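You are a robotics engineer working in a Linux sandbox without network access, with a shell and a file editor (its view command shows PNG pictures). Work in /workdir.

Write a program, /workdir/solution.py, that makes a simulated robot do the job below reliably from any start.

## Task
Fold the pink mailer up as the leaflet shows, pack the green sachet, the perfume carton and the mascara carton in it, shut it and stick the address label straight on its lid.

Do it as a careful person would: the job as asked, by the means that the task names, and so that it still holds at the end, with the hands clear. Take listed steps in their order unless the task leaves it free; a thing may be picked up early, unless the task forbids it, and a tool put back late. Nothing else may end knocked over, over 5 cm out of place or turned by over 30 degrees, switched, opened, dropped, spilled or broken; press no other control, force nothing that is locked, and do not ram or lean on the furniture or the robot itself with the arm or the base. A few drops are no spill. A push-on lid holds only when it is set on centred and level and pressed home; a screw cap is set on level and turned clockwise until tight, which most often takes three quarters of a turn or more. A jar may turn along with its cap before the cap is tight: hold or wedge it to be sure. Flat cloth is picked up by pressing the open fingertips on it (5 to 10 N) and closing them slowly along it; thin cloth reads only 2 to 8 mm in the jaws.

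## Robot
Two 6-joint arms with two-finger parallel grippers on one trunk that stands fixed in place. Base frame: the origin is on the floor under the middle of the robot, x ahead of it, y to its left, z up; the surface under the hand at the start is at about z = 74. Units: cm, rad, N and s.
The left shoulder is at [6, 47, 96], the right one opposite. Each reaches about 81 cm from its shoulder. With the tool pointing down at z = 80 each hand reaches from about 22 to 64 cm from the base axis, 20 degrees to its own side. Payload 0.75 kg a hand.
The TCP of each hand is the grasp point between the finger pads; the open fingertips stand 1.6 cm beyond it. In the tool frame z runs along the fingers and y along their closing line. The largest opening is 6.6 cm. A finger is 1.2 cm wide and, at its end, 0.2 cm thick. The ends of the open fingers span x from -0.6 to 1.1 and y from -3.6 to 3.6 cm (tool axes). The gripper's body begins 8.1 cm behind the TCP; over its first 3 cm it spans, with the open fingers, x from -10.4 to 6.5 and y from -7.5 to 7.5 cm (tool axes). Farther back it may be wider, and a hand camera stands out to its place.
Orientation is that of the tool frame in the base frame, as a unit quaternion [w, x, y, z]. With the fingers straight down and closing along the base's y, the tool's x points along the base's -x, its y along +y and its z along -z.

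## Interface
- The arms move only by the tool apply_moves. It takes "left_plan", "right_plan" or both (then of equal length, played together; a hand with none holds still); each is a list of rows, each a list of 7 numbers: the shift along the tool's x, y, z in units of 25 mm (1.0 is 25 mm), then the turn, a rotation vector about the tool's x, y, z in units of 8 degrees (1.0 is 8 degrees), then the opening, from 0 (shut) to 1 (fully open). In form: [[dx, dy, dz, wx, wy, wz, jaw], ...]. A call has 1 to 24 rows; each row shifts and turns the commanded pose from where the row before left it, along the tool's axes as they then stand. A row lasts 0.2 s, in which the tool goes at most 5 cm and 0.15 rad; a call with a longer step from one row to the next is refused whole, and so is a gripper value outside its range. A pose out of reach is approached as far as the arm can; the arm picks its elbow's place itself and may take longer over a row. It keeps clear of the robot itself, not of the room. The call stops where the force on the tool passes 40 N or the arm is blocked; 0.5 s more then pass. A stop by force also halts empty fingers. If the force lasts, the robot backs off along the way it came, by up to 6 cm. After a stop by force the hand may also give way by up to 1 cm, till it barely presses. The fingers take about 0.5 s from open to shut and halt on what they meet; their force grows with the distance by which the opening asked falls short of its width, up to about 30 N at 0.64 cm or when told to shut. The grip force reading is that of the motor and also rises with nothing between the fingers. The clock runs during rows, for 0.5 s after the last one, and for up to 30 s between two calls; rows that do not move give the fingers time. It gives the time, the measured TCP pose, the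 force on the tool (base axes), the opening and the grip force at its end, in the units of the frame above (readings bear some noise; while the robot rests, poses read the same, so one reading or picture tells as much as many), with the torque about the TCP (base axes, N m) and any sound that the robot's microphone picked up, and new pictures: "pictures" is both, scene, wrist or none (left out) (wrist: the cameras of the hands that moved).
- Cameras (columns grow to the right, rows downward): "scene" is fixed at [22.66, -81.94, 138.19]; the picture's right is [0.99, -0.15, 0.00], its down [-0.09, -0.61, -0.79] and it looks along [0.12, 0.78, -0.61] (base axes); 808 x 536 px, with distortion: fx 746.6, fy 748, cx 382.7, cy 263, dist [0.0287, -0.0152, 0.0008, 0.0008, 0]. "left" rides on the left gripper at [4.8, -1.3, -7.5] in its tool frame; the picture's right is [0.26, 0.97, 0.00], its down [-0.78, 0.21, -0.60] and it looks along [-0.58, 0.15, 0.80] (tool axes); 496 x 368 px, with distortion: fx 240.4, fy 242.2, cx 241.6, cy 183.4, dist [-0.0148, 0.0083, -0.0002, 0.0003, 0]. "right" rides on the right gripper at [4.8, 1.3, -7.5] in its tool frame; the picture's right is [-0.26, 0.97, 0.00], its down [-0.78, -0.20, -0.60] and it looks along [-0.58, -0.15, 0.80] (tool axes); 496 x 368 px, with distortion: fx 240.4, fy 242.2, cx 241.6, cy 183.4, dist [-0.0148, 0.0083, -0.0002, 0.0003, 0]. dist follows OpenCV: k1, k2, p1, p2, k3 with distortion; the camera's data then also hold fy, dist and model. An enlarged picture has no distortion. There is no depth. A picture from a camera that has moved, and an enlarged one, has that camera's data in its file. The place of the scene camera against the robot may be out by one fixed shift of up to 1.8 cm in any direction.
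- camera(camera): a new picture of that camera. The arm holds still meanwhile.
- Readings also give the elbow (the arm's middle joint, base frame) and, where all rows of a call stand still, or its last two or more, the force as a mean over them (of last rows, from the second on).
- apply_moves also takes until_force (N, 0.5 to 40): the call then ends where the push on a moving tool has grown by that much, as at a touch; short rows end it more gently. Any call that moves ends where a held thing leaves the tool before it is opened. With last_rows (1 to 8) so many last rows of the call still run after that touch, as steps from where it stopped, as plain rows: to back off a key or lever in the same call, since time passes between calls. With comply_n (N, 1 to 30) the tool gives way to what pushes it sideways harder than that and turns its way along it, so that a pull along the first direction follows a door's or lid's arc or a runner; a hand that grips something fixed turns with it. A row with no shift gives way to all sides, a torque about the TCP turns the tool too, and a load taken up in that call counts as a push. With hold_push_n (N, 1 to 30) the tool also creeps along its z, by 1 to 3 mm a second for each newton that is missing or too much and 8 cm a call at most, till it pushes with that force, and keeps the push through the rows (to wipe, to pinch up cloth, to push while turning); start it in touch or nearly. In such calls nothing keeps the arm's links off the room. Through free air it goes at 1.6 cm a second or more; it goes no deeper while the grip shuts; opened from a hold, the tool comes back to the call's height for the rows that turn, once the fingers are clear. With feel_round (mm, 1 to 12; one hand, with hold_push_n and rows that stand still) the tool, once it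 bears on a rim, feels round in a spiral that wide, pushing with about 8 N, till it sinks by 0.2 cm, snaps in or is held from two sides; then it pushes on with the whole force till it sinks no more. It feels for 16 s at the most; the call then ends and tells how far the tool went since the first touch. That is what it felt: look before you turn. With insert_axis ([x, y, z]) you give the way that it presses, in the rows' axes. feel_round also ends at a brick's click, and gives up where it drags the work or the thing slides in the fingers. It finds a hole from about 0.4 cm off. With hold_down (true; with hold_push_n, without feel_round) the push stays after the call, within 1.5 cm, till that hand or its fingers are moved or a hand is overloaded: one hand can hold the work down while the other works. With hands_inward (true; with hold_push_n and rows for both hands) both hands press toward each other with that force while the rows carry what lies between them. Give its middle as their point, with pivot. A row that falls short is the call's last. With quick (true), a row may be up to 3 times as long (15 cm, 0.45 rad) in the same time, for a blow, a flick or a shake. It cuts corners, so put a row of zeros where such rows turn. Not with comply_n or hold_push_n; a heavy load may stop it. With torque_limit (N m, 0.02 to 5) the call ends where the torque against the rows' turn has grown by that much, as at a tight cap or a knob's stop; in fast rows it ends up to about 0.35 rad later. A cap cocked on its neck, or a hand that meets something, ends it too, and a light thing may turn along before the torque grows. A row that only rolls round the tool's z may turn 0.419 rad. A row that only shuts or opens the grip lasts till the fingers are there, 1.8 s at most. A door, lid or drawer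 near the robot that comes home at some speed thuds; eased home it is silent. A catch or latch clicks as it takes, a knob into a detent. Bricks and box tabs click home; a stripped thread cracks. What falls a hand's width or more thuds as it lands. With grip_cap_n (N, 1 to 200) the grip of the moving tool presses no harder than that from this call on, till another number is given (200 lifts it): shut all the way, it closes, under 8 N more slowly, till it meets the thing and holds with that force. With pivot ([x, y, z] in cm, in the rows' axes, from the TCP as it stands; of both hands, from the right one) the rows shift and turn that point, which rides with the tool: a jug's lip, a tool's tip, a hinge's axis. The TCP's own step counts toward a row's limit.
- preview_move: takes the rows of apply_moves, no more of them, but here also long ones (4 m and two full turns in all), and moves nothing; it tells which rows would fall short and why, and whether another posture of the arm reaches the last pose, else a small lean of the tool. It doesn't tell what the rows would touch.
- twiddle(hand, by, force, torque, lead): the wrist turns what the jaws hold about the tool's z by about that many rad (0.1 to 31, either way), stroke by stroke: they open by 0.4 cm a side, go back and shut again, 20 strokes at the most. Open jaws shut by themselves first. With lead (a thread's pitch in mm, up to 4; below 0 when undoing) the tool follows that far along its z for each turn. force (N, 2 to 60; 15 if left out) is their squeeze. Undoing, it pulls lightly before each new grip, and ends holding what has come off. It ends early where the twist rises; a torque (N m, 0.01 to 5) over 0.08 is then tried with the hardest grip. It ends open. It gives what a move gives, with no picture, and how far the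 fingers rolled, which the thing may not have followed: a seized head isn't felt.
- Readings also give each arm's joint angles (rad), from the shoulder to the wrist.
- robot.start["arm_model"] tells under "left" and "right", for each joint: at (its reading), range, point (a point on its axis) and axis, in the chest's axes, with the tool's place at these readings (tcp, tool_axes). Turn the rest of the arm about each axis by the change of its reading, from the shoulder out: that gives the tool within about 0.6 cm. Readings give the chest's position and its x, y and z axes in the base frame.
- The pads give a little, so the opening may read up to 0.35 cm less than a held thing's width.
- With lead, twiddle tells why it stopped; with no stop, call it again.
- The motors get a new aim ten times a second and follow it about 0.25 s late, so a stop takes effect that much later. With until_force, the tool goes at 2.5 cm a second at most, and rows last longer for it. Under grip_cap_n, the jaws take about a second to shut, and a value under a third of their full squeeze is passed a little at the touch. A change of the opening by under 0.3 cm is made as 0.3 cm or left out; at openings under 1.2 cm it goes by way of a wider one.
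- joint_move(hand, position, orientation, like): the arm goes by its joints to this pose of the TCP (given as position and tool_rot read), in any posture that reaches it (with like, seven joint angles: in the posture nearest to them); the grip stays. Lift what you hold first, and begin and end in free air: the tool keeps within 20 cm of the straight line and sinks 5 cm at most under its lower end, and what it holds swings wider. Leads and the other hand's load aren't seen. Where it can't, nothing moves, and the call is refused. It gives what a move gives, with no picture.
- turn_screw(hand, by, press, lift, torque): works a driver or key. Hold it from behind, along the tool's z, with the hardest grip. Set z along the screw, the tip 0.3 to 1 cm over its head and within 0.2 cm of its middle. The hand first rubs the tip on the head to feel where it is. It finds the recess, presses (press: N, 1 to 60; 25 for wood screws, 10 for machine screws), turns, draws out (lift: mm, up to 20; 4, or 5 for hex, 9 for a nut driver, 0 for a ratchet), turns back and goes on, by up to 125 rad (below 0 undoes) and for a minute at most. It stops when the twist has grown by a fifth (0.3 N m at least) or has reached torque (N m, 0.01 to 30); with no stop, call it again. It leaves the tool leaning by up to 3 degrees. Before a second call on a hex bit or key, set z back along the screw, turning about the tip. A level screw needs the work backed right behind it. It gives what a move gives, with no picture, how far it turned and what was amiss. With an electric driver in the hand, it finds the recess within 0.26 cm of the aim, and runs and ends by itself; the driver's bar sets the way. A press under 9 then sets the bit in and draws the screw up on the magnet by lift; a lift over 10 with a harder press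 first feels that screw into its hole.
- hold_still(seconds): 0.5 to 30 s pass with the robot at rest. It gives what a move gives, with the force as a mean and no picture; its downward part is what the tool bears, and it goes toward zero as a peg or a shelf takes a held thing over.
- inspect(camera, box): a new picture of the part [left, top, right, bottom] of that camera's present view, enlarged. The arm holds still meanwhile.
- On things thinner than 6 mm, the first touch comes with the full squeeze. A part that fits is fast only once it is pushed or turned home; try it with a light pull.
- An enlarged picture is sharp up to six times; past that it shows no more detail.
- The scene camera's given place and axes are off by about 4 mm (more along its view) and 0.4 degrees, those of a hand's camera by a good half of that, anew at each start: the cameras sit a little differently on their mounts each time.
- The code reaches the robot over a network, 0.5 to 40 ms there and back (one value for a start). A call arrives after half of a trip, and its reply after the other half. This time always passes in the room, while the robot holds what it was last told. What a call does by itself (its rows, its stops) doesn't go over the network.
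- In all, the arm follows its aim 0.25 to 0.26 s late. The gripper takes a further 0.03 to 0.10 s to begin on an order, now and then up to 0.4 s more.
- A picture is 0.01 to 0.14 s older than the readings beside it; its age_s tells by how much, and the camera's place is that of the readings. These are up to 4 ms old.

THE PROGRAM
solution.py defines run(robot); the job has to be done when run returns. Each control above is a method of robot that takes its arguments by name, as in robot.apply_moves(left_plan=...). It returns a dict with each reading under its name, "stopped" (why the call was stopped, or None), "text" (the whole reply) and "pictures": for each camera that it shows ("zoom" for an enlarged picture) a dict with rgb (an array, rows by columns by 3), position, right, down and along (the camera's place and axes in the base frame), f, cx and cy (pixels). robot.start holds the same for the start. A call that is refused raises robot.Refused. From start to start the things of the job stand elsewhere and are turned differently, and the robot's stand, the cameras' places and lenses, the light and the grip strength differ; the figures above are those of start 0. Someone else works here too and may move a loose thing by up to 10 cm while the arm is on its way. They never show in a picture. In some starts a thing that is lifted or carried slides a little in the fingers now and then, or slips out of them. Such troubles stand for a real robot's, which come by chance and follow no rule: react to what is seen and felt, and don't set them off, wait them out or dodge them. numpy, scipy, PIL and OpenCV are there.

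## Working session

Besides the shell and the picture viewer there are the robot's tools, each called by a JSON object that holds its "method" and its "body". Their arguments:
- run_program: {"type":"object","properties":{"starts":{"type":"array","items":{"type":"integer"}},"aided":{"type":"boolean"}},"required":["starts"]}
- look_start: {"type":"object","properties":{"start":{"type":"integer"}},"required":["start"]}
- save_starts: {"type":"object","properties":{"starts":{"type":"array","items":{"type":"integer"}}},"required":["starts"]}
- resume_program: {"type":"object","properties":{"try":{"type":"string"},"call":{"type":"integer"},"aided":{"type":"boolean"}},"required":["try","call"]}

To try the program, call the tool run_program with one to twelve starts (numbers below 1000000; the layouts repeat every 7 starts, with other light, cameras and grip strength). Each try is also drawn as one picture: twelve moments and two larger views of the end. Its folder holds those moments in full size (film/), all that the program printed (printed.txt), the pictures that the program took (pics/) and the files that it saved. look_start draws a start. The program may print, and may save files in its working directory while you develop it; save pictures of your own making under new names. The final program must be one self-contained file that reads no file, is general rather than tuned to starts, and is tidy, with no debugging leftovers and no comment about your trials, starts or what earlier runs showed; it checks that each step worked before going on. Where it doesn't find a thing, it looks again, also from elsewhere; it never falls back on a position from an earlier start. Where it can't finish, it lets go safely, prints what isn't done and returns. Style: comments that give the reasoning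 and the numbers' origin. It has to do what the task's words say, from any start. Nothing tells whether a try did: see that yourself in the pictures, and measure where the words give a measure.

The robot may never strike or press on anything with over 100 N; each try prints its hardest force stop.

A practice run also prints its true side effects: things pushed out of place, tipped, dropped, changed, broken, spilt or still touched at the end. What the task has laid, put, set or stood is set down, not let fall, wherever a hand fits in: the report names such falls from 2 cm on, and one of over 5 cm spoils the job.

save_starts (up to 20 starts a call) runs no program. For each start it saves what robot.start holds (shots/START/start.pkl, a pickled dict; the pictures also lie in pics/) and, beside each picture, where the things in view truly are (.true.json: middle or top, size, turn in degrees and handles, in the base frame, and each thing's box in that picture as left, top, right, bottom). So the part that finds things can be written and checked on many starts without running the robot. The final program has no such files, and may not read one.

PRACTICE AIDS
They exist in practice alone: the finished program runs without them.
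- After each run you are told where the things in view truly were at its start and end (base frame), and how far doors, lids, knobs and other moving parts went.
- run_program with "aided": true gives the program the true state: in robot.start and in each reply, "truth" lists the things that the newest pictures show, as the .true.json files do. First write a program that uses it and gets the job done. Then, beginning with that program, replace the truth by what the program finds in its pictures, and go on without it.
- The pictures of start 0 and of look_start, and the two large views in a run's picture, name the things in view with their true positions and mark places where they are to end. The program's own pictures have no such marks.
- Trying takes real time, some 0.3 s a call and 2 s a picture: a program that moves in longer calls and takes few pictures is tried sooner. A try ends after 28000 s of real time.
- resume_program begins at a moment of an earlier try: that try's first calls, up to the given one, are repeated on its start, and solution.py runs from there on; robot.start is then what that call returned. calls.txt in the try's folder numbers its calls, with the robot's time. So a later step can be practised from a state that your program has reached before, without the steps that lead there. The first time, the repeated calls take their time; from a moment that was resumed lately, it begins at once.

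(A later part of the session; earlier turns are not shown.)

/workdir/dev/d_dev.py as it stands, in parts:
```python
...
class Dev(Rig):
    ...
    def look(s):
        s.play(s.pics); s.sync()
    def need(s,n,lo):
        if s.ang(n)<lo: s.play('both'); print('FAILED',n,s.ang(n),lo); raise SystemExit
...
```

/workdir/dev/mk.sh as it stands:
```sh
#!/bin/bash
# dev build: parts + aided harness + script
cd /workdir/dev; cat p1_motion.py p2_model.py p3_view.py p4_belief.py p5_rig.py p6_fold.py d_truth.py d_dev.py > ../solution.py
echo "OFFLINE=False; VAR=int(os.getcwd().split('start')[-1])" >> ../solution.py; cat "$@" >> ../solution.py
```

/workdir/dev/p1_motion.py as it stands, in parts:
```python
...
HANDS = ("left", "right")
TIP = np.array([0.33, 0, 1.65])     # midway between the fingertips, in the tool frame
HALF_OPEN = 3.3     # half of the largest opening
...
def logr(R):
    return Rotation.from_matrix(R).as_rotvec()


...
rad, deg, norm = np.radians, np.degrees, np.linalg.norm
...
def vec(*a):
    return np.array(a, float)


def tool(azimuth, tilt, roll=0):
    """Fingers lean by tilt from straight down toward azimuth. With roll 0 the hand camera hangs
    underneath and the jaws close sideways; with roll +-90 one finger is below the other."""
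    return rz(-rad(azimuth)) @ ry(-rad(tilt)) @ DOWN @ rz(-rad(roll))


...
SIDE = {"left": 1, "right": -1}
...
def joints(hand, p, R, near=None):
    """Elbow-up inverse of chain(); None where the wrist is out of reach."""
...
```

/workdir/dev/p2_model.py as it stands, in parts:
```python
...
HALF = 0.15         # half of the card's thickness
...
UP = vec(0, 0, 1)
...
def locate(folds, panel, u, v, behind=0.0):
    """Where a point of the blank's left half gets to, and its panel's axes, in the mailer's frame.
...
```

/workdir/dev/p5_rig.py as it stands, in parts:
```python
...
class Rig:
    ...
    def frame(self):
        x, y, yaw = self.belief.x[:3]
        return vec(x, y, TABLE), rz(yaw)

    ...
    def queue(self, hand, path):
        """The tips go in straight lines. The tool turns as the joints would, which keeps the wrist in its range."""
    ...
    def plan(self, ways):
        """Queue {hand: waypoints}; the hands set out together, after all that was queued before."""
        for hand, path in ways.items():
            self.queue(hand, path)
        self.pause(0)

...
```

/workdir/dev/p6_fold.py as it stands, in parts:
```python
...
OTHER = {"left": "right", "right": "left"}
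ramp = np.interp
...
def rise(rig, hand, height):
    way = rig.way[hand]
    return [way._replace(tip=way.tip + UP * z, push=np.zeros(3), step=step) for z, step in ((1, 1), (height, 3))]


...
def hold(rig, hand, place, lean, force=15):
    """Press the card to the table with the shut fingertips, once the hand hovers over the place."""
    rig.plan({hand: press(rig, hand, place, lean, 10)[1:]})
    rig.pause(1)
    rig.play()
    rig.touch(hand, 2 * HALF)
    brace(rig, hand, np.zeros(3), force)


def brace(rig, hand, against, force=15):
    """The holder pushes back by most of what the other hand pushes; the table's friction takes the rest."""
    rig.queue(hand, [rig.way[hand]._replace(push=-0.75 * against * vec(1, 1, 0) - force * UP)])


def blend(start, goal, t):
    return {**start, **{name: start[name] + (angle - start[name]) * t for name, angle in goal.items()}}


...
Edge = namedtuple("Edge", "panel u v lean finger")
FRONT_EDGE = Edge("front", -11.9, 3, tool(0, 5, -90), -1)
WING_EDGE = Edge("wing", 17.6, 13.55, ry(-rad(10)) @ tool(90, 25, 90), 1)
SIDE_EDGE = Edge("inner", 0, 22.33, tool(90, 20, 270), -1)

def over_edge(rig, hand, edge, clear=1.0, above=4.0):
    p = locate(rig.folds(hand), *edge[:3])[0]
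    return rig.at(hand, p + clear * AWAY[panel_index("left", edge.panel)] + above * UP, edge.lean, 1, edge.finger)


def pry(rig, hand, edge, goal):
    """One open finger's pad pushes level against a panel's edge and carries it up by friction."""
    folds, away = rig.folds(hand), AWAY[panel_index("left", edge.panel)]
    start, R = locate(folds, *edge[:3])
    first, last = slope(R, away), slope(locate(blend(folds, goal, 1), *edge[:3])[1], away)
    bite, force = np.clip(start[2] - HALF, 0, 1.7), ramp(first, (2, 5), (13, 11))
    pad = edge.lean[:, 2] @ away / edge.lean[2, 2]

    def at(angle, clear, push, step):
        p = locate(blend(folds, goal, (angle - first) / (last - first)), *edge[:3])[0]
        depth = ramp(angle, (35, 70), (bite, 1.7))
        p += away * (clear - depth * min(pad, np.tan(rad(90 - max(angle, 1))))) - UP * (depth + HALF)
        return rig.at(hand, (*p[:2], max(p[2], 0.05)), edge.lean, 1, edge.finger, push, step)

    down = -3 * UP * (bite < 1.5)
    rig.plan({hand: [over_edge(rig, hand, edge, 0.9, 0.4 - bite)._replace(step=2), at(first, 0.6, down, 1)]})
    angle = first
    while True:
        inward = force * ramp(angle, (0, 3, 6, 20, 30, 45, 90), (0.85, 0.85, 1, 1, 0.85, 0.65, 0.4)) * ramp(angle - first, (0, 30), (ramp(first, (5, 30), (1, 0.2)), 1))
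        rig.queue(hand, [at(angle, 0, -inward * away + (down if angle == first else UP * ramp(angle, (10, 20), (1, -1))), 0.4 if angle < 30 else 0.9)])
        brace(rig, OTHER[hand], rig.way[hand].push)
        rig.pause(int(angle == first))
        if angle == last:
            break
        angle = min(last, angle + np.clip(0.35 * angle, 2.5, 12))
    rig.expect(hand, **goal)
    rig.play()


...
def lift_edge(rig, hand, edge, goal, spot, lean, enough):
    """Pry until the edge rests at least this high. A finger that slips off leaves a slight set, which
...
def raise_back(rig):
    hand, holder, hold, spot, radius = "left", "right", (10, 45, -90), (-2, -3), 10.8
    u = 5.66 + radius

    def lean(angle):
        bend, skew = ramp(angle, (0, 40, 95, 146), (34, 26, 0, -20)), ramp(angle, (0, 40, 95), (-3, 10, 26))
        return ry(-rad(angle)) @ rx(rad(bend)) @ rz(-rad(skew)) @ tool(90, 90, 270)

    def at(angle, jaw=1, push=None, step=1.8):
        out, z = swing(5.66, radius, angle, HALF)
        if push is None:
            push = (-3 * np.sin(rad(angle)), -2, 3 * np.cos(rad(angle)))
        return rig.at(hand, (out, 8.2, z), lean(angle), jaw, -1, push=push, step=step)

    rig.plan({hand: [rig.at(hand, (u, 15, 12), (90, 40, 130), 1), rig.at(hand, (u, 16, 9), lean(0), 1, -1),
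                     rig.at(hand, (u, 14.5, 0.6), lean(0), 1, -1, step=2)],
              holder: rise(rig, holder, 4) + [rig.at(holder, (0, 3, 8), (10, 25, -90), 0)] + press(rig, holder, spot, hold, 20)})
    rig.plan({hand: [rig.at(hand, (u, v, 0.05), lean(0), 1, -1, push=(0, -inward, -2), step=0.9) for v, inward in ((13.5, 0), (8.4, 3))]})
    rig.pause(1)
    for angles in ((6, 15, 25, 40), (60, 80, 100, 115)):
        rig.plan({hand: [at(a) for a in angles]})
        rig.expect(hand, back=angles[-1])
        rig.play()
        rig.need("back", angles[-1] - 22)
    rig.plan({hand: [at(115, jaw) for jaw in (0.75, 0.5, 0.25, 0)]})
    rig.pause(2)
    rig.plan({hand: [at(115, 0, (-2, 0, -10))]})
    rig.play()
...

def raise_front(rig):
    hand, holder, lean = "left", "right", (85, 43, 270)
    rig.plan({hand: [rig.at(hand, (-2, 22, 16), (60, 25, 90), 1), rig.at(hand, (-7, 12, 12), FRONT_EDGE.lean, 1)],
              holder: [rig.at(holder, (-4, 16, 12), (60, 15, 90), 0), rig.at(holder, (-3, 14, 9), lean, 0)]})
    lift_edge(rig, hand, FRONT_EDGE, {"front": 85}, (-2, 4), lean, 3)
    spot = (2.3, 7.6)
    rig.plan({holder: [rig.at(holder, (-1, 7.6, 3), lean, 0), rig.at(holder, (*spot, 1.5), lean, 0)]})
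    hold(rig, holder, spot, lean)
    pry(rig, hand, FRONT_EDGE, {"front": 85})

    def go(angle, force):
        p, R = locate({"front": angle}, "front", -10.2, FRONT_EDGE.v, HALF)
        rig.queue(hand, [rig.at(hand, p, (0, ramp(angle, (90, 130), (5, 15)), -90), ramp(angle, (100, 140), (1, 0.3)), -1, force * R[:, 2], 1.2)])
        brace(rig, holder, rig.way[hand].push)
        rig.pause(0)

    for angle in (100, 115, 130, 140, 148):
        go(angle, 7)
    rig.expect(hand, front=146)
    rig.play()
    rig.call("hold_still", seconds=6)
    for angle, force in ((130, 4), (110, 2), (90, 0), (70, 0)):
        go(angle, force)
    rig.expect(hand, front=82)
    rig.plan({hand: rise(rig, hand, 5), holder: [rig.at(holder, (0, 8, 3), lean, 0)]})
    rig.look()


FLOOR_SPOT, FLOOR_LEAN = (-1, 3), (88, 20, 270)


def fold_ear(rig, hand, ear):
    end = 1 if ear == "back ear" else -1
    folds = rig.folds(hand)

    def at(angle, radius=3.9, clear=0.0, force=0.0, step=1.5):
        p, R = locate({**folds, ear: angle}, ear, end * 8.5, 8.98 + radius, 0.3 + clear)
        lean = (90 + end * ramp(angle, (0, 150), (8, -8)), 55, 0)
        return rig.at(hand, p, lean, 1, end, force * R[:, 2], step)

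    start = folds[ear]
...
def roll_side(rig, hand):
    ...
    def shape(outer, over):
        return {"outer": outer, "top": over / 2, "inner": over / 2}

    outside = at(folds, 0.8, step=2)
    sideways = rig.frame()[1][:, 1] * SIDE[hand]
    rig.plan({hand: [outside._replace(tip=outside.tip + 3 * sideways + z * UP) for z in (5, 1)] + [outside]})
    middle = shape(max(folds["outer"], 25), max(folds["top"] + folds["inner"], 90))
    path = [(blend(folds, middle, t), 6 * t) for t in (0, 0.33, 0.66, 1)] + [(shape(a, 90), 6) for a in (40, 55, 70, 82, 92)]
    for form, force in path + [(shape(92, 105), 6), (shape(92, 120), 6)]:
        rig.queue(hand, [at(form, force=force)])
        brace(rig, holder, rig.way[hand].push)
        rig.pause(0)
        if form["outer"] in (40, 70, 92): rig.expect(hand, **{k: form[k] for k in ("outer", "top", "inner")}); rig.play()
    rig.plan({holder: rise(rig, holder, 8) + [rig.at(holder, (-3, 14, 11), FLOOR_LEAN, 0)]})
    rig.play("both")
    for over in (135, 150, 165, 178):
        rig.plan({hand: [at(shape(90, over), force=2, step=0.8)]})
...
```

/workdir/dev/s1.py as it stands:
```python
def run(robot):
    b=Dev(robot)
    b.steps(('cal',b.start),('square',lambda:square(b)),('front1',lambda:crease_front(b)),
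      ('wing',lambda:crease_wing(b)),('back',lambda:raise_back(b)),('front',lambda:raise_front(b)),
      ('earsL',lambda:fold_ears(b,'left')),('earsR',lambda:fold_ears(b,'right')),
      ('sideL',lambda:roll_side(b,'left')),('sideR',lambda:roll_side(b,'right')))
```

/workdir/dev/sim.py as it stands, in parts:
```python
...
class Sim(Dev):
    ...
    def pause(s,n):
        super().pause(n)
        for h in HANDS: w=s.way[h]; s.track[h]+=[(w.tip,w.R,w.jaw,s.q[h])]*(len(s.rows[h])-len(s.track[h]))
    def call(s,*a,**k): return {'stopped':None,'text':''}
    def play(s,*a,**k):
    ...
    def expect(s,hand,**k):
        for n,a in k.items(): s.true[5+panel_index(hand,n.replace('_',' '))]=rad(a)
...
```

```bash
cd /workdir/dev; python - <<'EOF'
s=open('p6_fold.py').read()
a=s.index('def raise_front'); 
s=s[:a]+'''def raise_front(rig):
    hand, holder, spot, lean = "left", "right", (2, 7.6), (85, 43, 90)
    edge = FRONT_EDGE._replace(v=-2.3)
    rig.plan({hand: [rig.at(hand, (-2, 22, 16), (60, 25, 90), 1), rig.at(hand, (-7, 12, 12), edge.lean, 1)],
              holder: [rig.at(holder, (-4, 18, 10), (60, 15, 60), 0), rig.at(holder, (-1, 16, 9), lean, 0)]})
    rig.plan({hand: [over_edge(rig, hand, edge)], holder: [rig.at(holder, (*spot, 3), lean, 0)]})
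    rig.look()
    hold(rig, holder, spot, lean)
    pry(rig, hand, edge, {"front": 85})
    rig.need("front", 60)

    def go(angle, force):
        p, R = locate({"front": angle}, "front", -10.2, edge.v, HALF)
        rig.queue(hand, [rig.at(hand, p, (0, ramp(angle, (90, 130), (5, 15)), -90), ramp(angle, (100, 140), (1, 0.3)), -1, force * R[:, 2], 1.2)])
        brace(rig, holder, rig.way[hand].push)
        rig.pause(0)

    for angle in (100, 115, 130, 140, 148):
        go(angle, 7)
    rig.expect(hand, front=146)
    rig.play()
    rig.call("hold_still", seconds=6)
    for angle, force in ((130, 4), (110, 2), (90, 0), (70, 0)):
        go(angle, force)
    rig.expect(hand, front=82)
    rig.plan({hand: rise(rig, hand, 5), holder: [rig.at(holder, (0, 9, 3), lean, 0)]})
    rig.look()


FLOOR_SPOT, FLOOR_LEAN = (-1, 2.6), (88, 19, 270)


def take_places(rig, hand, way):
    """The other hand goes to hover over the floor, by way of a place beside the box and clear of the lid."""
    holder = OTHER[hand]
    for h, goal in ((hand, way), (holder, rig.at(holder, (*FLOOR_SPOT, 9), FLOOR_LEAN, 0))):
        if norm(logr(rig.way[h].R.T @ goal.R)) > 0.8:
            aside = rig.at(h, (-6, 14, 12), FLOOR_LEAN, 0).tip
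            rig.queue(h, [rig.way[h]._replace(tip=aside, push=np.zeros(3), step=4), goal._replace(tip=aside)])
    rig.pause(0)
    rig.plan({hand: [way], holder: [rig.at(holder, (*FLOOR_SPOT, 9), FLOOR_LEAN, 0)]})


def fold_ear(rig, hand, ear):
    end, jaw, azimuths = (1, 0.8, (98, 76)) if ear == "back ear" else (-1, 0, (82, 95))
    folds = rig.folds(hand)

    def at(angle, radius=3.9, clear=0.0, force=0.0, step=1.5):
        p, R = locate({**folds, ear: angle}, ear, end * 8.6, 8.98 + radius, 0.3 + clear)
        return rig.at(hand, p, (ramp(angle, (20, 140), azimuths), 52, 0), jaw, end, force * R[:, 2], step)

    start = folds[ear]
    rig.plan({hand: [at(start, 6.8, 1.2, step=4), at(start, clear=1.2)]})
    rig.plan({hand: [at(a, force=2.5) for a in np.linspace(start, 156, 9)]})
    rig.expect(hand, **{ear: 156})
    rig.play()
    rig.call("hold_still", seconds=4)
    rig.plan({hand: [at(a) for a in (130, 100)] + [rig.at(hand, (0, 16, 5), (90, 52, 0), jaw, step=3)]})
    rig.expect(hand, **{ear: 85})
    rig.play()


def fold_ears(rig, hand):
    holder = OTHER[hand]
    rig.plan({h: rise(rig, h, 5) for h in HANDS})
    take_places(rig, hand, rig.at(hand, (0, 16, 6), (90, 52, 0), 0.8))
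    rig.plan({holder: [rig.at(holder, (*FLOOR_SPOT, 3), FLOOR_LEAN, 0)]})
    rig.look()
    hold(rig, holder, FLOOR_SPOT, FLOOR_LEAN)
    for ear in ("back ear", "front ear"):
        fold_ear(rig, hand, ear)
    rig.plan({holder: rise(rig, holder, 3)})
    rig.look()


def roll_side(rig, hand):
    holder = OTHER[hand]
    rig.plan({h: rise(rig, h, 5) for h in HANDS})
    take_places(rig, hand, over_edge(rig, hand, SIDE_EDGE, above=7))
    lift_edge(rig, hand, SIDE_EDGE, {"outer": 10, "top": 45, "inner": 45}, FLOOR_SPOT, FLOOR_LEAN, 3.5)
    folds = rig.folds(hand)

    def at(shape, clear=0.0, force=0.0, step=1.2):
        p, R = locate(shape, "inner", 0, 20.6, HALF + clear)
        over = shape["top"] + shape["inner"]
        tilt = ramp(over, (90, 125, 150, 175), (25, 15, 5, 0))
        jaw = np.clip((9.7 - p[1]) / np.cos(rad(tilt)) / (2 * HALF_OPEN), 0, 1) if over > 100 else ramp(p[1], (7, 15), (1, 0))
        return rig.at(hand, p, (ramp(p[1], (12, 20), (88, 75)), tilt, 270), jaw, 1, force * R[:, 2], step)

    def shape(outer, over):
        return {"outer": outer, "top": over / 2, "inner": over / 2}

    outside = at(folds, 0.8, step=2)
    sideways = rig.frame()[1][:, 1] * SIDE[hand]
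    rig.plan({hand: [rig.way[hand]._replace(tip=rig.at(hand, (-2, 20, 13), FLOOR_LEAN, 0).tip, jaw=0, step=4)]
              + [outside._replace(tip=outside.tip + 2 * sideways + z * UP, step=4) for z in (8, 1)]})
    hold(rig, holder, FLOOR_SPOT, FLOOR_LEAN)
    rig.plan({hand: [outside]})
    middle = shape(max(folds["outer"], 25), max(folds["top"] + folds["inner"], 90))
    path = [(blend(folds, middle, t), 6 * t) for t in (0, 0.33, 0.66, 1)] + [(shape(a, 90), 6) for a in (40, 55, 70, 82, 92)]
'''+s[s.index("    for form, force in path"):]
s=s.replace('SIDE_EDGE = Edge("inner", 0, 22.33, tool(90, 20, 270), -1)','SIDE_EDGE = Edge("inner", 0, 22.33, tool(90, 20, 90), 1)')
s=s.replace('''holder: rise(rig, holder, 4) + [rig.at(holder, (0, 3, 8)''','''holder: [rig.at(holder, (6, 3, 6), (80, 30, 90), 0), rig.at(holder, (0, 3, 8)''')
s=s.replace('''spot, hold, 20)''','''spot, low, 20)''').replace('hand, holder, hold, spot, radius','hand, holder, low, spot, radius')
s=s.replace('''    for angles in ((6, 15, 25, 40)''','''    rig.play()
    for angles in ((6, 15, 25, 40)''')
open('p6_fold.py','w').write(s)
EOF
python sim.py s1.py 37,-1.5,5 2>&1 | sed -E 's/ \[[lr] fin-[A-Za-z]{1,3} (0\.[0-9]|-0\.[0-4])@[0-9]+\]//g' | grep -v 'rows [0-9]*$' | cut -c1-300
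```

```text
== cal t 4
== square t 9
== front1 t 21
== wing t 33
raise_back:172 rows 40 [l fin-table 0.7@32] [l fin-Lw -0.8@38]
raise_back:176 rows 7 [l rail-Lw -0.5@0] [l cube-Lw 0.7@2] [l fin-Lid -0.5@0] [l fin-Lw -0.5@6]
raise_back:176 rows 12 [l fin-Lw -0.8@6]
raise_back:181 rows 8 [l fin-Lw -0.7@2]
== back t 58
== front t 76
fold_ear:255 rows 13 [l rail-Lw -0.7@12]
fold_ear:259 rows 7 [l rail-Lw -0.3@0] [l fin-Lbe -0.8@0]
fold_ear:259 rows 7 [l fin-Lfe -0.8@0]
== earsL t 97
fold_ear:255 rows 13 [r rail-Rw -0.7@12]
fold_ear:259 rows 7 [r rail-Rw -0.3@0] [r fin-Rbe -0.8@0]
fold_ear:259 rows 7 [r fin-Rfe -0.8@0]
== earsR t 116
hold:51 rows 76 [l q46 0.0@70]
roll_side:304 rows 58 [l q46 0.0@0] [l rail-feeder -0.1@4] [l brkt-feeder 0.1@12]
roll_side:309 rows 1 [l cube-Lid 0.8@0] [l cube-Lw 0.8@0]
roll_side:309 rows 1 [l cube-Lid 0.7@0] [l cube-Lw 0.8@0]
roll_side:312 rows 4 [l cube-Lid 0.7@0] [l cube-Lw 0.7@0]
roll_side:316 rows 7 [l cube-Lid 0.7@0] [l cube-Lw 0.7@0]
== sideL t 178
hold:51 rows 31 [r q46 0.0@26]
roll_side:304 rows 13 [r q46 0.0@0]
roll_side:309 rows 1 [r cube-Lid 0.8@0] [r cube-Rw 0.8@0]
roll_side:309 rows 1 [r cube-Lid 0.7@0] [r cube-Rw 0.8@0]
roll_side:312 rows 4 [r cube-Lid 0.7@0] [r cube-Rw 0.7@0]
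roll_side:316 rows 7 [r cube-Lid 0.7@0] [r cube-Rw 0.7@0]
== sideR t 220
```

```bash
cd /workdir/dev; cat > q.py <<'EOF'
import sys
for f in ('p1_motion','p2_model'): exec(open(f'/workdir/dev/{f}.py').read())
np.set_printoptions(precision=0, suppress=True, linewidth=170)
def Q(place,lean,B=(38.5,1)):
    R=tool(*lean) if isinstance(lean,tuple) else lean
    q=joints('left',vec(B[0]+place[0],B[1]+place[1],74+place[2])-R@TIP,R)
    print(place,lean if isinstance(lean,tuple) else '',None if q is None else deg(q))
if __name__=='__main__':
    for a in sys.argv[1:]: Q(*eval(a))
EOF
python q.py "(0,22,4),(90,20,90)" "(0,22,4),(75,25,270)" "(0,22,4),(90,25,270)" "(0,22,4),(110,25,270)" "(0,13,8),(88,25,270)" "(0,8,6),(88,25,270)" "(0,9,2),(90,0,270)" "(0,9,2),(90,0,90)" "(-1,2.6,0),(88,19,270)" "(-1,2.6,0),(88,19,90)" "(-9,3,0),(0,5,-90)" "(0,16,6),(90,52,0)" "(0,16,6),(90,52,180)" "(0,22,4),(90,25,180)" "(0,22,4),(90,25,0)"
```

```text
(0, 22, 4) (90, 20, 90) [-27.  23. 116. -32.  35.  -1.]
(0, 22, 4) (75, 25, 270) [-27.  20. 124. -47.  26. 179.]
(0, 22, 4) (90, 25, 270) [ -25.   23.  120.  -43.   34. -170.]
(0, 22, 4) (110, 25, 270) [ -23.   27.  112.  -36.   46. -157.]
(0, 13, 8) (88, 25, 270) [-37.  23. 108. -33.  37. 166.]
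(0, 8, 6) (88, 25, 270) [-42.  30. 100. -31.  36. 159.]
(0, 9, 2) (90, 0, 270) [-49.  41.  83.   0.  56. 131.]
(0, 9, 2) (90, 0, 90) [-48.  42.  82.   0.  56. -48.]
(-1, 2.6, 0) (88, 19, 270) [-50.  43.  87. -20.  36. 143.]
(-1, 2.6, 0) (88, 19, 90) [-49.  44.  86. -20.  37. -37.]
(-9, 3, 0) (0, 5, -90) [-63.  43.  85.   6.  50.  23.]
(0, 16, 6) (90, 52, 0) [-22.  29. 120. -85.  47. 140.]
(0, 16, 6) (90, 52, 180) [-21.  30. 121. -86.  47. -39.]
(0, 22, 4) (90, 25, 180) [-24.  23. 119. -43.  35. -79.]
(0, 22, 4) (90, 25, 0) [-25.  23. 119. -42.  35.  99.]
```

```bash
cd /workdir/dev; python - <<'EOF'
s=open('p6_fold.py').read()
s=s.replace("(ramp(p[1], (12, 20), (88, 75)), tilt, 270), jaw","(88, tilt, ramp(p[1], (9, 19), (-90, -50))), jaw")
s=s.replace("""        fold_ear(rig, hand, ear)
""","""        fold_ear(rig, hand, ear)
        rig.need(hand + " " + ear, 60)
""")
s=s.replace("""rig.plan({hand: [rig.way[hand]._replace(tip=rig.at(hand, (-2, 20, 13), FLOOR_LEAN, 0).tip, jaw=0, step=4)]
              + [outside._replace(tip=outside.tip + 2 * sideways + z * UP, step=4) for z in (8, 1)]})""","""rig.plan({hand: [rig.way[hand]._replace(tip=rig.at(hand, (-2, 20, 11), FLOOR_LEAN, 0).tip, jaw=0, step=4)]
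              + [outside._replace(tip=outside.tip + 2 * sideways + z * UP, step=4) for z in (6, 1)]})""")
s=s.replace("""    rig.expect(hand, **goal)
    rig.play()
""","""    rig.expect(hand, **goal)
    rig.play(chunk=8)
""")
open('p6_fold.py','w').write(s)
EOF
python sim.py s1.py 37,-1.5,5 2>&1 | sed -E 's/ \[[lr] fin-[A-Za-z]{1,3} (0\.[0-9]|-0\.[0-4])@[0-9]+\]//g' | grep -v 'rows [0-9]*$' | cut -c1-300 | tail -16; ./mk.sh s1.py
```

```text
== earsL t 97
fold_ear:255 rows 13 [r rail-Rw -0.7@12]
fold_ear:259 rows 7 [r rail-Rw -0.3@0] [r fin-Rbe -0.8@0]
fold_ear:259 rows 7 [r fin-Rfe -0.8@0]
== earsR t 116
roll_side:305 rows 13 [l rail-feeder 0.6@0]
roll_side:310 rows 1 [l cube-Lid 0.8@0] [l cube-Lw 0.8@0]
roll_side:310 rows 1 [l cube-Lid 0.7@0] [l cube-Lw 0.8@0]
roll_side:313 rows 4 [l cube-Lid 0.7@0] [l cube-Lw 0.7@0]
roll_side:317 rows 7 [l cube-Lid 0.7@0] [l cube-Lw 0.7@0]
== sideL t 157
roll_side:310 rows 1 [r cube-Lid 0.8@0] [r cube-Rw 0.8@0]
roll_side:310 rows 1 [r cube-Lid 0.7@0] [r cube-Rw 0.8@0]
roll_side:313 rows 4 [r cube-Lid 0.7@0] [r cube-Rw 0.7@0]
roll_side:317 rows 7 [r cube-Lid 0.7@0] [r cube-Rw 0.7@0]
== sideR t 198
```

{"method": "run_program", "body": {"starts": [1,2], "aided": true}}

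```text
start 1: the program ran to its end; ended at 135 s after 50 calls; force stops 0; side effects: swap box is still touched; picture: runs/028_start1/film.png
truly, at the start (base frame, cm): pink mailer middle [35.0, -4.4, 74.1], turned -60.0 degrees; green sachet middle [48.2, -32.6, 78.4], turned -91.0 degrees; pink mailer inside top [35.4, -4.2, 74.3], turned -60.0 degrees; perfume carton middle [40.7, -32.4, 77.2], turned -89.0 degrees; mascara carton middle [33.2, -32.3, 77.2], turned -83.0 degrees; address label middle [39.2, 38.8, 81.5], turned -110.0 degrees; sample block middle [40.2, -32.4, 75.2], turned -91.0 degrees; pink mailer left outer wall middle [28.8, 6.4, 74.1], turned to -0.0 degrees (shut 90.0, open 0.0); pink mailer right inner wall middle [44.7, -21.3, 74.1], turned to 0.0 degrees (shut 90.0, open 0.0); pink mailer left back ear middle [36.9, 9.9, 74.1], turned to 0.0 degrees (shut 90.0, open 0.0); pink mailer right wall top middle [43.0, -18.3, 74.1], turned to 0.0 degrees (shut 90.0, open 0.0); pink mailer back wall middle [42.7, 0.0, 74.1], turned to -0.0 degrees (shut 90.0, open 0.0); pink mailer right front ear middle [33.2, -18.7, 74.1], turned to -0.0 degrees (shut 90.0, open 0.0); pink mailer left wall top middle [27.1, 9.5, 74.1], turned to 0.0 degrees (shut 90.0, open 0.0); pink mailer right outer wall middle [41.3, -15.3, 74.1], turned to -0.0 degrees (shut 90.0, open 0.0); pink mailer left front ear middle [21.8, 1.3, 74.1], turned to -0.0 degrees (shut 90.0, open 0.0)
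truly, at the end (base frame, cm): pink mailer middle [41.8, -0.6, 74.1], turned -103.0 degrees; green sachet middle [48.2, -32.6, 78.4], turned -91.0 degrees; pink mailer inside top [42.2, -0.7, 74.3], turned -103.0 degrees; perfume carton middle [40.7, -32.4, 77.2], turned -89.0 degrees; mascara carton middle [33.2, -32.3, 77.2], turned -83.0 degrees; address label middle [39.2, 38.8, 81.5], turned -110.0 degrees; pink mailer front wall middle [36.0, 0.7, 77.3], turned to 84.6 degrees (shut 90.0, open 0.0); pink mailer left front ear middle [38.7, 11.9, 77.2], turned to 4.4 degrees (shut 90.0, open 0.0); pink mailer left wall top middle [45.3, 15.0, 74.2], turned to 1.2 degrees (shut 90.0, open 0.0); pink mailer left inner wall middle [46.0, 18.4, 74.2], turned to -0.0 degrees (shut 90.0, open 0.0); pink mailer left outer wall middle [44.5, 11.6, 74.2], turned to 0.0 degrees (shut 90.0, open 0.0); pink mailer back wall middle [48.4, -2.1, 77.1], turned to 68.5 degrees (shut 90.0, open 0.0); pink mailer right outer wall middle [39.0, -12.8, 74.2], turned to 0.7 degrees (shut 90.0, open 0.0); pink mailer right front ear middle [33.1, -10.4, 77.1], turned to -8.3 degrees (shut 90.0, open 0.0); pink mailer right back ear middle [46.3, -13.3, 76.8], turned to -11.0 degrees (shut 90.0, open 0.0); pink mailer left back ear middle [48.1, 7.4, 77.9], turned to 86.0 degrees (shut 90.0, open 0.0)
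truly, parts that move: pink mailer left outer wall turns from 90 (shut) to 0 (open) degrees: -0 at the start, -0 to 3.6 on the way, 0 at the end; pink mailer right inner wall turns from 90 (shut) to 0 (open) degrees: 0 at the start, -0.1 to 0 on the way, -0.1 at the end; pink mailer left back ear turns from 90 (shut) to 0 (open) degrees: 0 at the start, -27.8 to 149.9 on the way, 86 at the end; pink mailer right wall top turns from 90 (shut) to 0 (open) degrees: 0 at the start, 0 to 0.9 on the way, 0.5 at the end; pink mailer back wall turns from 90 (shut) to 0 (open) degrees: -0 at the start, -0 to 138 on the way, 68.5 at the end; pink mailer right front ear turns from 90 (shut) to 0 (open) degrees: -0 at the start, -22.6 to 0.1 on the way, -8.3 at the end; pink mailer left wall top turns from 90 (shut) to 0 (open) degrees: 0 at the start, 0 to 1.3 on the way, 1.2 at the end; pink mailer right outer wall turns from 90 (shut) to 0 (open) degrees: -0 at the start, -0.1 to 0.8 on the way, 0.7 at the end
 15 w0.3; F=10 B=115 Lid=3 Lw=-7 | 38.1 1.2 0.0
25 63.1 r -4.3 20.2 5.3 F 2 -5 -4 w0.0; F=10 B=121 Lid=-2 Lw=-6 | 38.5 1.3 -1.7
26 64.6 l -2.9 8.3 7.3 F 5 -3 3 w0.4; F=10 B=138 Lid=6 Lw=-13 Rbe=-3 | 38.1 1.6 -4.4
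27 65.5 l -3.8 8.4 5.7 F 3 1 13 w0.6; F=10 B=138 Lid=17 Lw=-21 Rbe=-8 | 37.9 1.7 -4.0
28 66.2 F=10 B=138 Lid=15 Lbe=-13 Lw=-22 Rbe=-8 | 38.1 1.6 -4.7
30 75.5 l 7.3 8.2 11.6 F -5 2 5 w0.2; F=10 B=91 Lid=-6 Lo=4 Lbe=-12 Lw=2 Rbe=-8 | 40.2 0.8 0.0 z74.7 t4
31 77.4 l 6.6 14.9 16.1 F 6 -1 -3 w3.9; F=10 B=91 Lo=4 Lbe=-12 Lw=2 Rbe=-12 | 40.9 0.8 -1.9
== mark back call 31 t 77.4
32 82.8 l -5.6 15.0 13.2 F -4 5 0 w6.4; r -1.1 16.0 9.0 F 1 -0 2 w0.0; F=10 B=91 Lbe=-12 Lw=2 Rbe=-12 | 40.3 0.8 0.4
33 85.3 l -9.5 -2.3 5.8 F -4 9 0 w6.4; r 2.0 7.4 3.0 F -4 4 3 w0.0; F=10 B=86 Lbe=-12 Lw=2 Rbe=-12 | 40.3 0.8 0.4
34 86.8 r 2.0 7.6 0.2 F -3 3 14 w0.0; F=10 B=86 Lbe=-12 Lw=2 Rbe=-12 | 40.3 0.8 0.4
  touch right 0.24 -> 0.26
35 89.1 l -8.3 -2.2 0.5 F -14 8 -0 w6.6; r 2.0 7.7 0.2 F 4 2 18 w0.0; F=12 B=86 Lbe=-12 Lw=2 Rbe=-12 | 40.3 0.8 0.3
36 91.2 l -6.5 -2.2 3.5 F -12 5 0 w6.6; r 2.1 7.6 0.3 F 3 0 18 w0.0; F=46 B=86 Lbe=-12 Lw=2 Rbe=-12 | 40.4 0.8 0.2
37 92.9 l -2.4 -2.2 5.1 F -12 11 2 w6.5; r 2.1 7.7 0.3 F 1 2 18 w0.0; F=89 B=86 Lbe=-12 Lw=2 Rbe=-12 | 40.4 0.8 0.2
38 94.6 l -0.2 -2.0 3.5 F -8 10 11 w1.9; r 2.1 7.6 0.2 F -2 4 19 w0.0; F=143 B=84 Lfe=-15 Lbe=-12 Lw=2 Rfe=-15 Rbe=-12 | 40.9 1.0 -2.8
40 103.7 l -4.1 -2.1 9.5 F 0 1 -3 w6.6; r 0.3 9.1 3.1 F 5 -4 -5 w0.0; F=84 B=82 Lfe=-23 Lbe=-12 Lw=2 Rfe=-8 Rbe=-12 | 40.4 0.4 -3.9
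== mark front call 40 t 103.7
41 109.2 l -6.2 13.8 12.3 F 5 -3 -3 w5.2; r -6.0 14.1 12.0 F -3 4 0 w0.0; F=84 B=82 Lfe=-23 Lbe=-12 Lw=2 Rfe=-8 Rbe=-12 | 40.4 0.4 -3.8
42 112.3 l -0.1 15.7 6.1 F -4 0 2 w5.2; r -0.9 2.7 2.9 F 1 -2 2 w0.0; F=84 B=82 Lfe=-8 Lbe=-12 Lw=2 Rfe=-8 Rbe=-12 | 40.4 0.4 -3.8
43 113.8 r -1.0 2.9 0.2 F -1 3 14 w0.0; F=84 B=82 Lfe=-8 Lbe=-12 Lw=2 Rfe=-8 Rbe=-12 | 40.4 0.4 -3.8
  touch right 0.24 -> 0.26
44 118.0 l 2.0 5.0 3.7 F -6 4 3 w5.2; r -0.9 2.9 0.3 F 2 -0 19 w0.0; F=84 B=66 Lfe=-8 Lbe=149 Lw=2 Rfe=-8 Rbe=-12 | 40.4 0.4 -3.8
46 124.5 l -0.1 15.9 5.0 F 4 -2 -4 w5.2; F=84 B=66 Lfe=-8 Lbe=86 Lw=2 Rfe=-8 Rbe=-12 | 40.4 0.4 -3.8
47 127.8 l -4.9 5.0 3.4 F 1 -0 1 w0.0; F=98 B=68 Lfe=6 Lbe=86 Lw=2 Rfe=-8 Rbe=-11 | 41.8 -0.6 -12.6
49 134.2 l -0.0 15.7 5.1 F 7 -2 -4 w0.0; F=85 B=68 Lfe=4 Lbe=86 Lw=2 Rfe=-8 Rbe=-11 | 41.8 -0.6 -12.6
50 134.9 F=85 B=68 Lfe=4 Lbe=86 Lw=2 Rfe=-8 Rbe=-11 | 41.8 -0.6 -12.6
FAILED left front ear 4.4 60

start 2: the program ran to its end; ended at 151 s after 56 calls; force stops 0; side effects: swap box is still touched; picture: runs/028_start2/film.png
truly, at the start (base frame, cm): pink mailer middle [37.0, -1.5, 74.1], turned -85.0 degrees; green sachet middle [46.6, -34.2, 78.4], turned -90.0 degrees; pink mailer inside top [37.4, -1.5, 74.3], turned -85.0 degrees; perfume carton middle [39.1, -34.2, 77.2], turned -87.0 degrees; mascara carton middle [31.6, -34.2, 77.2], turned -81.0 degrees; address label middle [38.8, 37.5, 81.5], turned -105.0 degrees; pink mailer left outer wall middle [35.8, 10.9, 74.1], turned to -0.0 degrees (shut 90.0, open 0.0); pink mailer left front ear middle [27.3, 9.2, 74.1], turned to -0.0 degrees (shut 90.0, open 0.0); pink mailer front wall middle [28.2, -2.3, 74.1], turned to 0.0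 degrees (shut 90.0, open 0.0); pink mailer left wall top middle [35.5, 14.4, 74.1], turned to 0.0 degrees (shut 90.0, open 0.0); pink mailer left back ear middle [44.6, 10.7, 74.1], turned to 0.0 degrees (shut 90.0, open 0.0); pink mailer back wall middle [45.7, -0.7, 74.1], turned to -0.0 degrees (shut 90.0, open 0.0); pink mailer left inner wall middle [35.2, 17.8, 74.1], turned to 0.0 degrees (shut 90.0, open 0.0); pink mailer right outer wall middle [38.1, -14.0, 74.1], turned to -0.0 degrees (shut 90.0, open 0.0); pink mailer right front ear middle [29.4, -13.7, 74.1], turned to -0.0 degrees (shut 90.0, open 0.0); pink mailer left lid wing middle [53.4, 10.5, 74.1], turned to 0.0 degrees (shut 90.0, open 0.0)
truly, at the end (base frame, cm): pink mailer middle [36.4, -3.0, 74.1], turned -128.0 degrees; green sachet middle [46.6, -34.2, 78.4], turned -90.0 degrees; pink mailer inside top [36.7, -3.3, 74.3], turned -128.0 degrees; perfume carton middle [39.1, -34.2, 77.2], turned -87.0 degrees; mascara carton middle [31.6, -34.2, 77.2], turned -81.0 degrees; address label middle [38.8, 37.5, 81.5], turned -105.0 degrees; pink mailer front wall middle [31.7, 0.7, 77.2], turned to 83.5 degrees (shut 90.0, open 0.0); pink mailer left front ear middle [38.9, 9.6, 77.2], turned to 2.2 degrees (shut 90.0, open 0.0); pink mailer left wall top middle [46.3, 9.5, 74.4], turned to 1.2 degrees (shut 90.0, open 0.0); pink mailer left inner wall middle [48.4, 12.2, 74.6], turned to -0.1 degrees (shut 90.0, open 0.0); pink mailer left outer wall middle [44.2, 6.8, 74.3], turned to 2.2 degrees (shut 90.0, open 0.0); pink mailer back wall middle [41.6, -7.2, 77.2], turned to 71.9 degrees (shut 90.0, open 0.0); pink mailer right outer wall middle [28.7, -12.9, 74.2], turned to 0.6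 degrees (shut 90.0, open 0.0); pink mailer right front ear middle [24.4, -8.2, 77.1], turned to -5.7 degrees (shut 90.0, open 0.0); pink mailer left back ear middle [45.3, 1.5, 77.8], turned to 88.1 degrees (shut 90.0, open 0.0); pink mailer right wall top middle [26.5, -15.6, 74.2], turned to 0.0 degrees (shut 90.0, open 0.0)
truly, parts that move: pink mailer left outer wall turns from 90 (shut) to 0 (open) degrees: -0 at the start, -0.8 to 12.5 on the way, 2.2 at the end; pink mailer left front ear turns from 90 (shut) to 0 (open) degrees: -0 at the start, -18.7 to 15.3 on the way, 2.2 at the end; pink mailer front wall turns from 90 (shut) to 0 (open) degrees: 0 at the start, 0 to 143.3 on the way, 83.5 at the end; pink mailer left wall top turns from 90 (shut) to 0 (open) degrees: 0 at the start, 0 to 1.5 on the way, 1.2 at the end; pink mailer left back ear turns from 90 (shut) to 0 (open) degrees: 0 at the start, -15.6 to 153.4 on the way, 88.1 at the end; pink mailer back wall turns from 90 (shut) to 0 (open) degrees: -0 at the start, -0.1 to 114.7 on the way, 71.9 at the end; pink mailer left inner wall turns from 90 (shut) to 0 (open) degrees: 0 at the start, -0.1 to 0 on the way, -0.1 at the end; pink mailer right outer wall turns from 90 (shut) to 0 (open) degrees: -0 at the start, -4.8 to 0.9 on the way, 0.6 at the end
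=-4 Lo=7 Lfe=6 Lbe=-16 Lw=11 Ro=-2 Rt=-2 Ri=-2 Rbe=-15 | 33.9 -0.8 -29.0 z75.3 t7
35 83.2 l 6.9 15.0 15.7 F -1 -1 -3 w3.9; F=8 B=90 Lid=-4 Lo=7 Lfe=6 Lbe=-15 Lw=5 Rbe=-15 | 34.5 -1.5 -23.9
== mark back call 35 t 83.2
36 88.6 l -5.8 14.5 13.2 F -4 2 1 w6.4; r -2.5 17.1 9.5 F -1 -1 3 w0.0; F=8 B=90 Lid=-4 Lo=6 Lfe=6 Lbe=-15 Lw=5 Rbe=-15 | 34.5 -1.5 -23.9
37 91.3 l -9.6 -2.2 5.3 F -5 6 2 w6.4; r 2.1 7.6 2.9 F -1 4 3 w0.0; F=8 B=87 Lo=6 Lfe=6 Lbe=-15 Lw=5 Rbe=-15 | 34.5 -1.5 -23.7
38 92.9 r 2.1 7.8 0.2 F -3 8 17 w0.0; F=8 B=87 Lo=6 Lfe=6 Lbe=-15 Lw=5 Rbe=-15 | 34.5 -1.5 -23.9
  touch right 0.15 -> 0.19
39 95.0 l -8.5 -2.8 1.1 F -18 6 4 w6.6; r 2.2 7.8 0.2 F 5 7 21 w0.0; F=7 B=87 Lo=6 Lfe=6 Lbe=-15 Lw=5 Rbe=-15 | 34.6 -1.5 -23.9
40 97.1 l -7.8 -2.2 2.8 F -16 5 -1 w6.6; r 2.3 7.7 0.3 F 5 4 18 w0.0; F=23 B=87 Lo=6 Lfe=6 Lbe=-15 Lw=5 Rbe=-15 | 35.0 -1.5 -26.2
41 99.2 l -2.6 -2.3 4.9 F -13 6 2 w6.5; r 2.4 7.7 0.2 F 3 4 19 w0.0; F=83 B=87 Lo=6 Lfe=3 Lbe=-15 Lw=5 Rbe=-15 | 35.3 -1.6 -27.1
42 100.8 l -0.3 -1.8 3.5 F -11 8 13 w2.0; r 2.4 7.7 0.2 F 2 0 15 w0.0; F=140 B=86 Lo=6 Lfe=-8 Lbe=-15 Lw=5 Rfe=-8 Rbe=-15 | 35.5 -1.6 -28.3
44 109.8 l -4.3 -2.2 9.5 F -1 -0 -4 w6.6; r 0.2 9.1 3.0 F 3 -4 -4 w0.0; F=83 B=85 Lo=6 Lfe=-5 Lbe=-15 Lw=5 Rfe=-6 Rbe=-15 | 35.1 -2.0 -29.0
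== mark front call 44 t 109.8
45 115.2 l -6.1 14.0 12.0 F 2 -0 2 w5.3; r -2.5 11.3 9.8 F 1 -5 -3 w0.0; F=83 B=85 Lo=4 Lfe=-5 Lbe=-15 Lw=4 Rfe=-6 Rbe=-15 | 35.1 -2.0 -29.0
46 120.5 r -5.7 13.8 12.0 F -1 -5 -3 w0.0; F=83 B=85 Lo=4 Lfe=-5 Lbe=-15 Lw=4 Rfe=-6 Rbe=-15 | 35.1 -2.0 -29.0
47 125.8 r -5.6 14.1 11.7 F 1 4 -1 w0.0; F=83 B=85 Lo=4 Lfe=-5 Lbe=-15 Lw=4 Rfe=-6 Rbe=-15 | 35.1 -2.0 -29.0
48 128.3 l -0.0 15.8 6.0 F -8 -1 2 w5.3; r -0.8 2.7 2.9 F -1 -1 4 w0.0; F=83 B=85 Lo=4 Lfe=-5 Lbe=-15 Lw=4 Rfe=-6 Rbe=-15 | 35.1 -2.0 -29.0
49 129.9 r -0.8 3.0 0.2 F -1 4 21 w0.0; F=83 B=85 Lo=4 Lfe=-5 Lbe=-15 Lw=4 Rfe=-6 Rbe=-15 | 35.1 -2.0 -29.0
  touch right 0.24 -> 0.26
50 134.2 l 1.9 4.8 3.7 F -8 2 3 w5.2; r -0.8 3.0 0.2 F -0 3 23 w0.0; F=83 B=70 Lo=3 Lfe=-5 Lbe=152 Lw=4 Rfe=-6 Rbe=-15 | 35.1 -2.0 -29.0
52 140.6 l 0.1 15.9 5.0 F -8 -1 2 w5.3; F=83 B=70 Lo=3 Lfe=-5 Lbe=88 Lw=4 Rfe=-6 Rbe=-15 | 35.1 -2.0 -29.0
53 144.0 l -4.5 5.8 3.0 F 5 3 -3 w0.0; F=101 B=72 Lt=2 Lfe=15 Lbe=88 Lw=4 Rfe=-6 Rbe=-15 | 36.2 -3.0 -37.0
55 150.4 l 0.0 16.0 5.1 F -8 -1 3 w0.0; F=85 B=72 Lo=2 Lfe=2 Lbe=88 Lw=4 Rfe=-6 Rbe=-15 | 36.4 -3.1 -38.1
56 151.1 F=84 B=72 Lo=2 Lfe=2 Lbe=88 Lw=4 Rfe=-6 Rbe=-15 | 36.4 -3.0 -38.1
FAILED left front ear 2.2 60
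```

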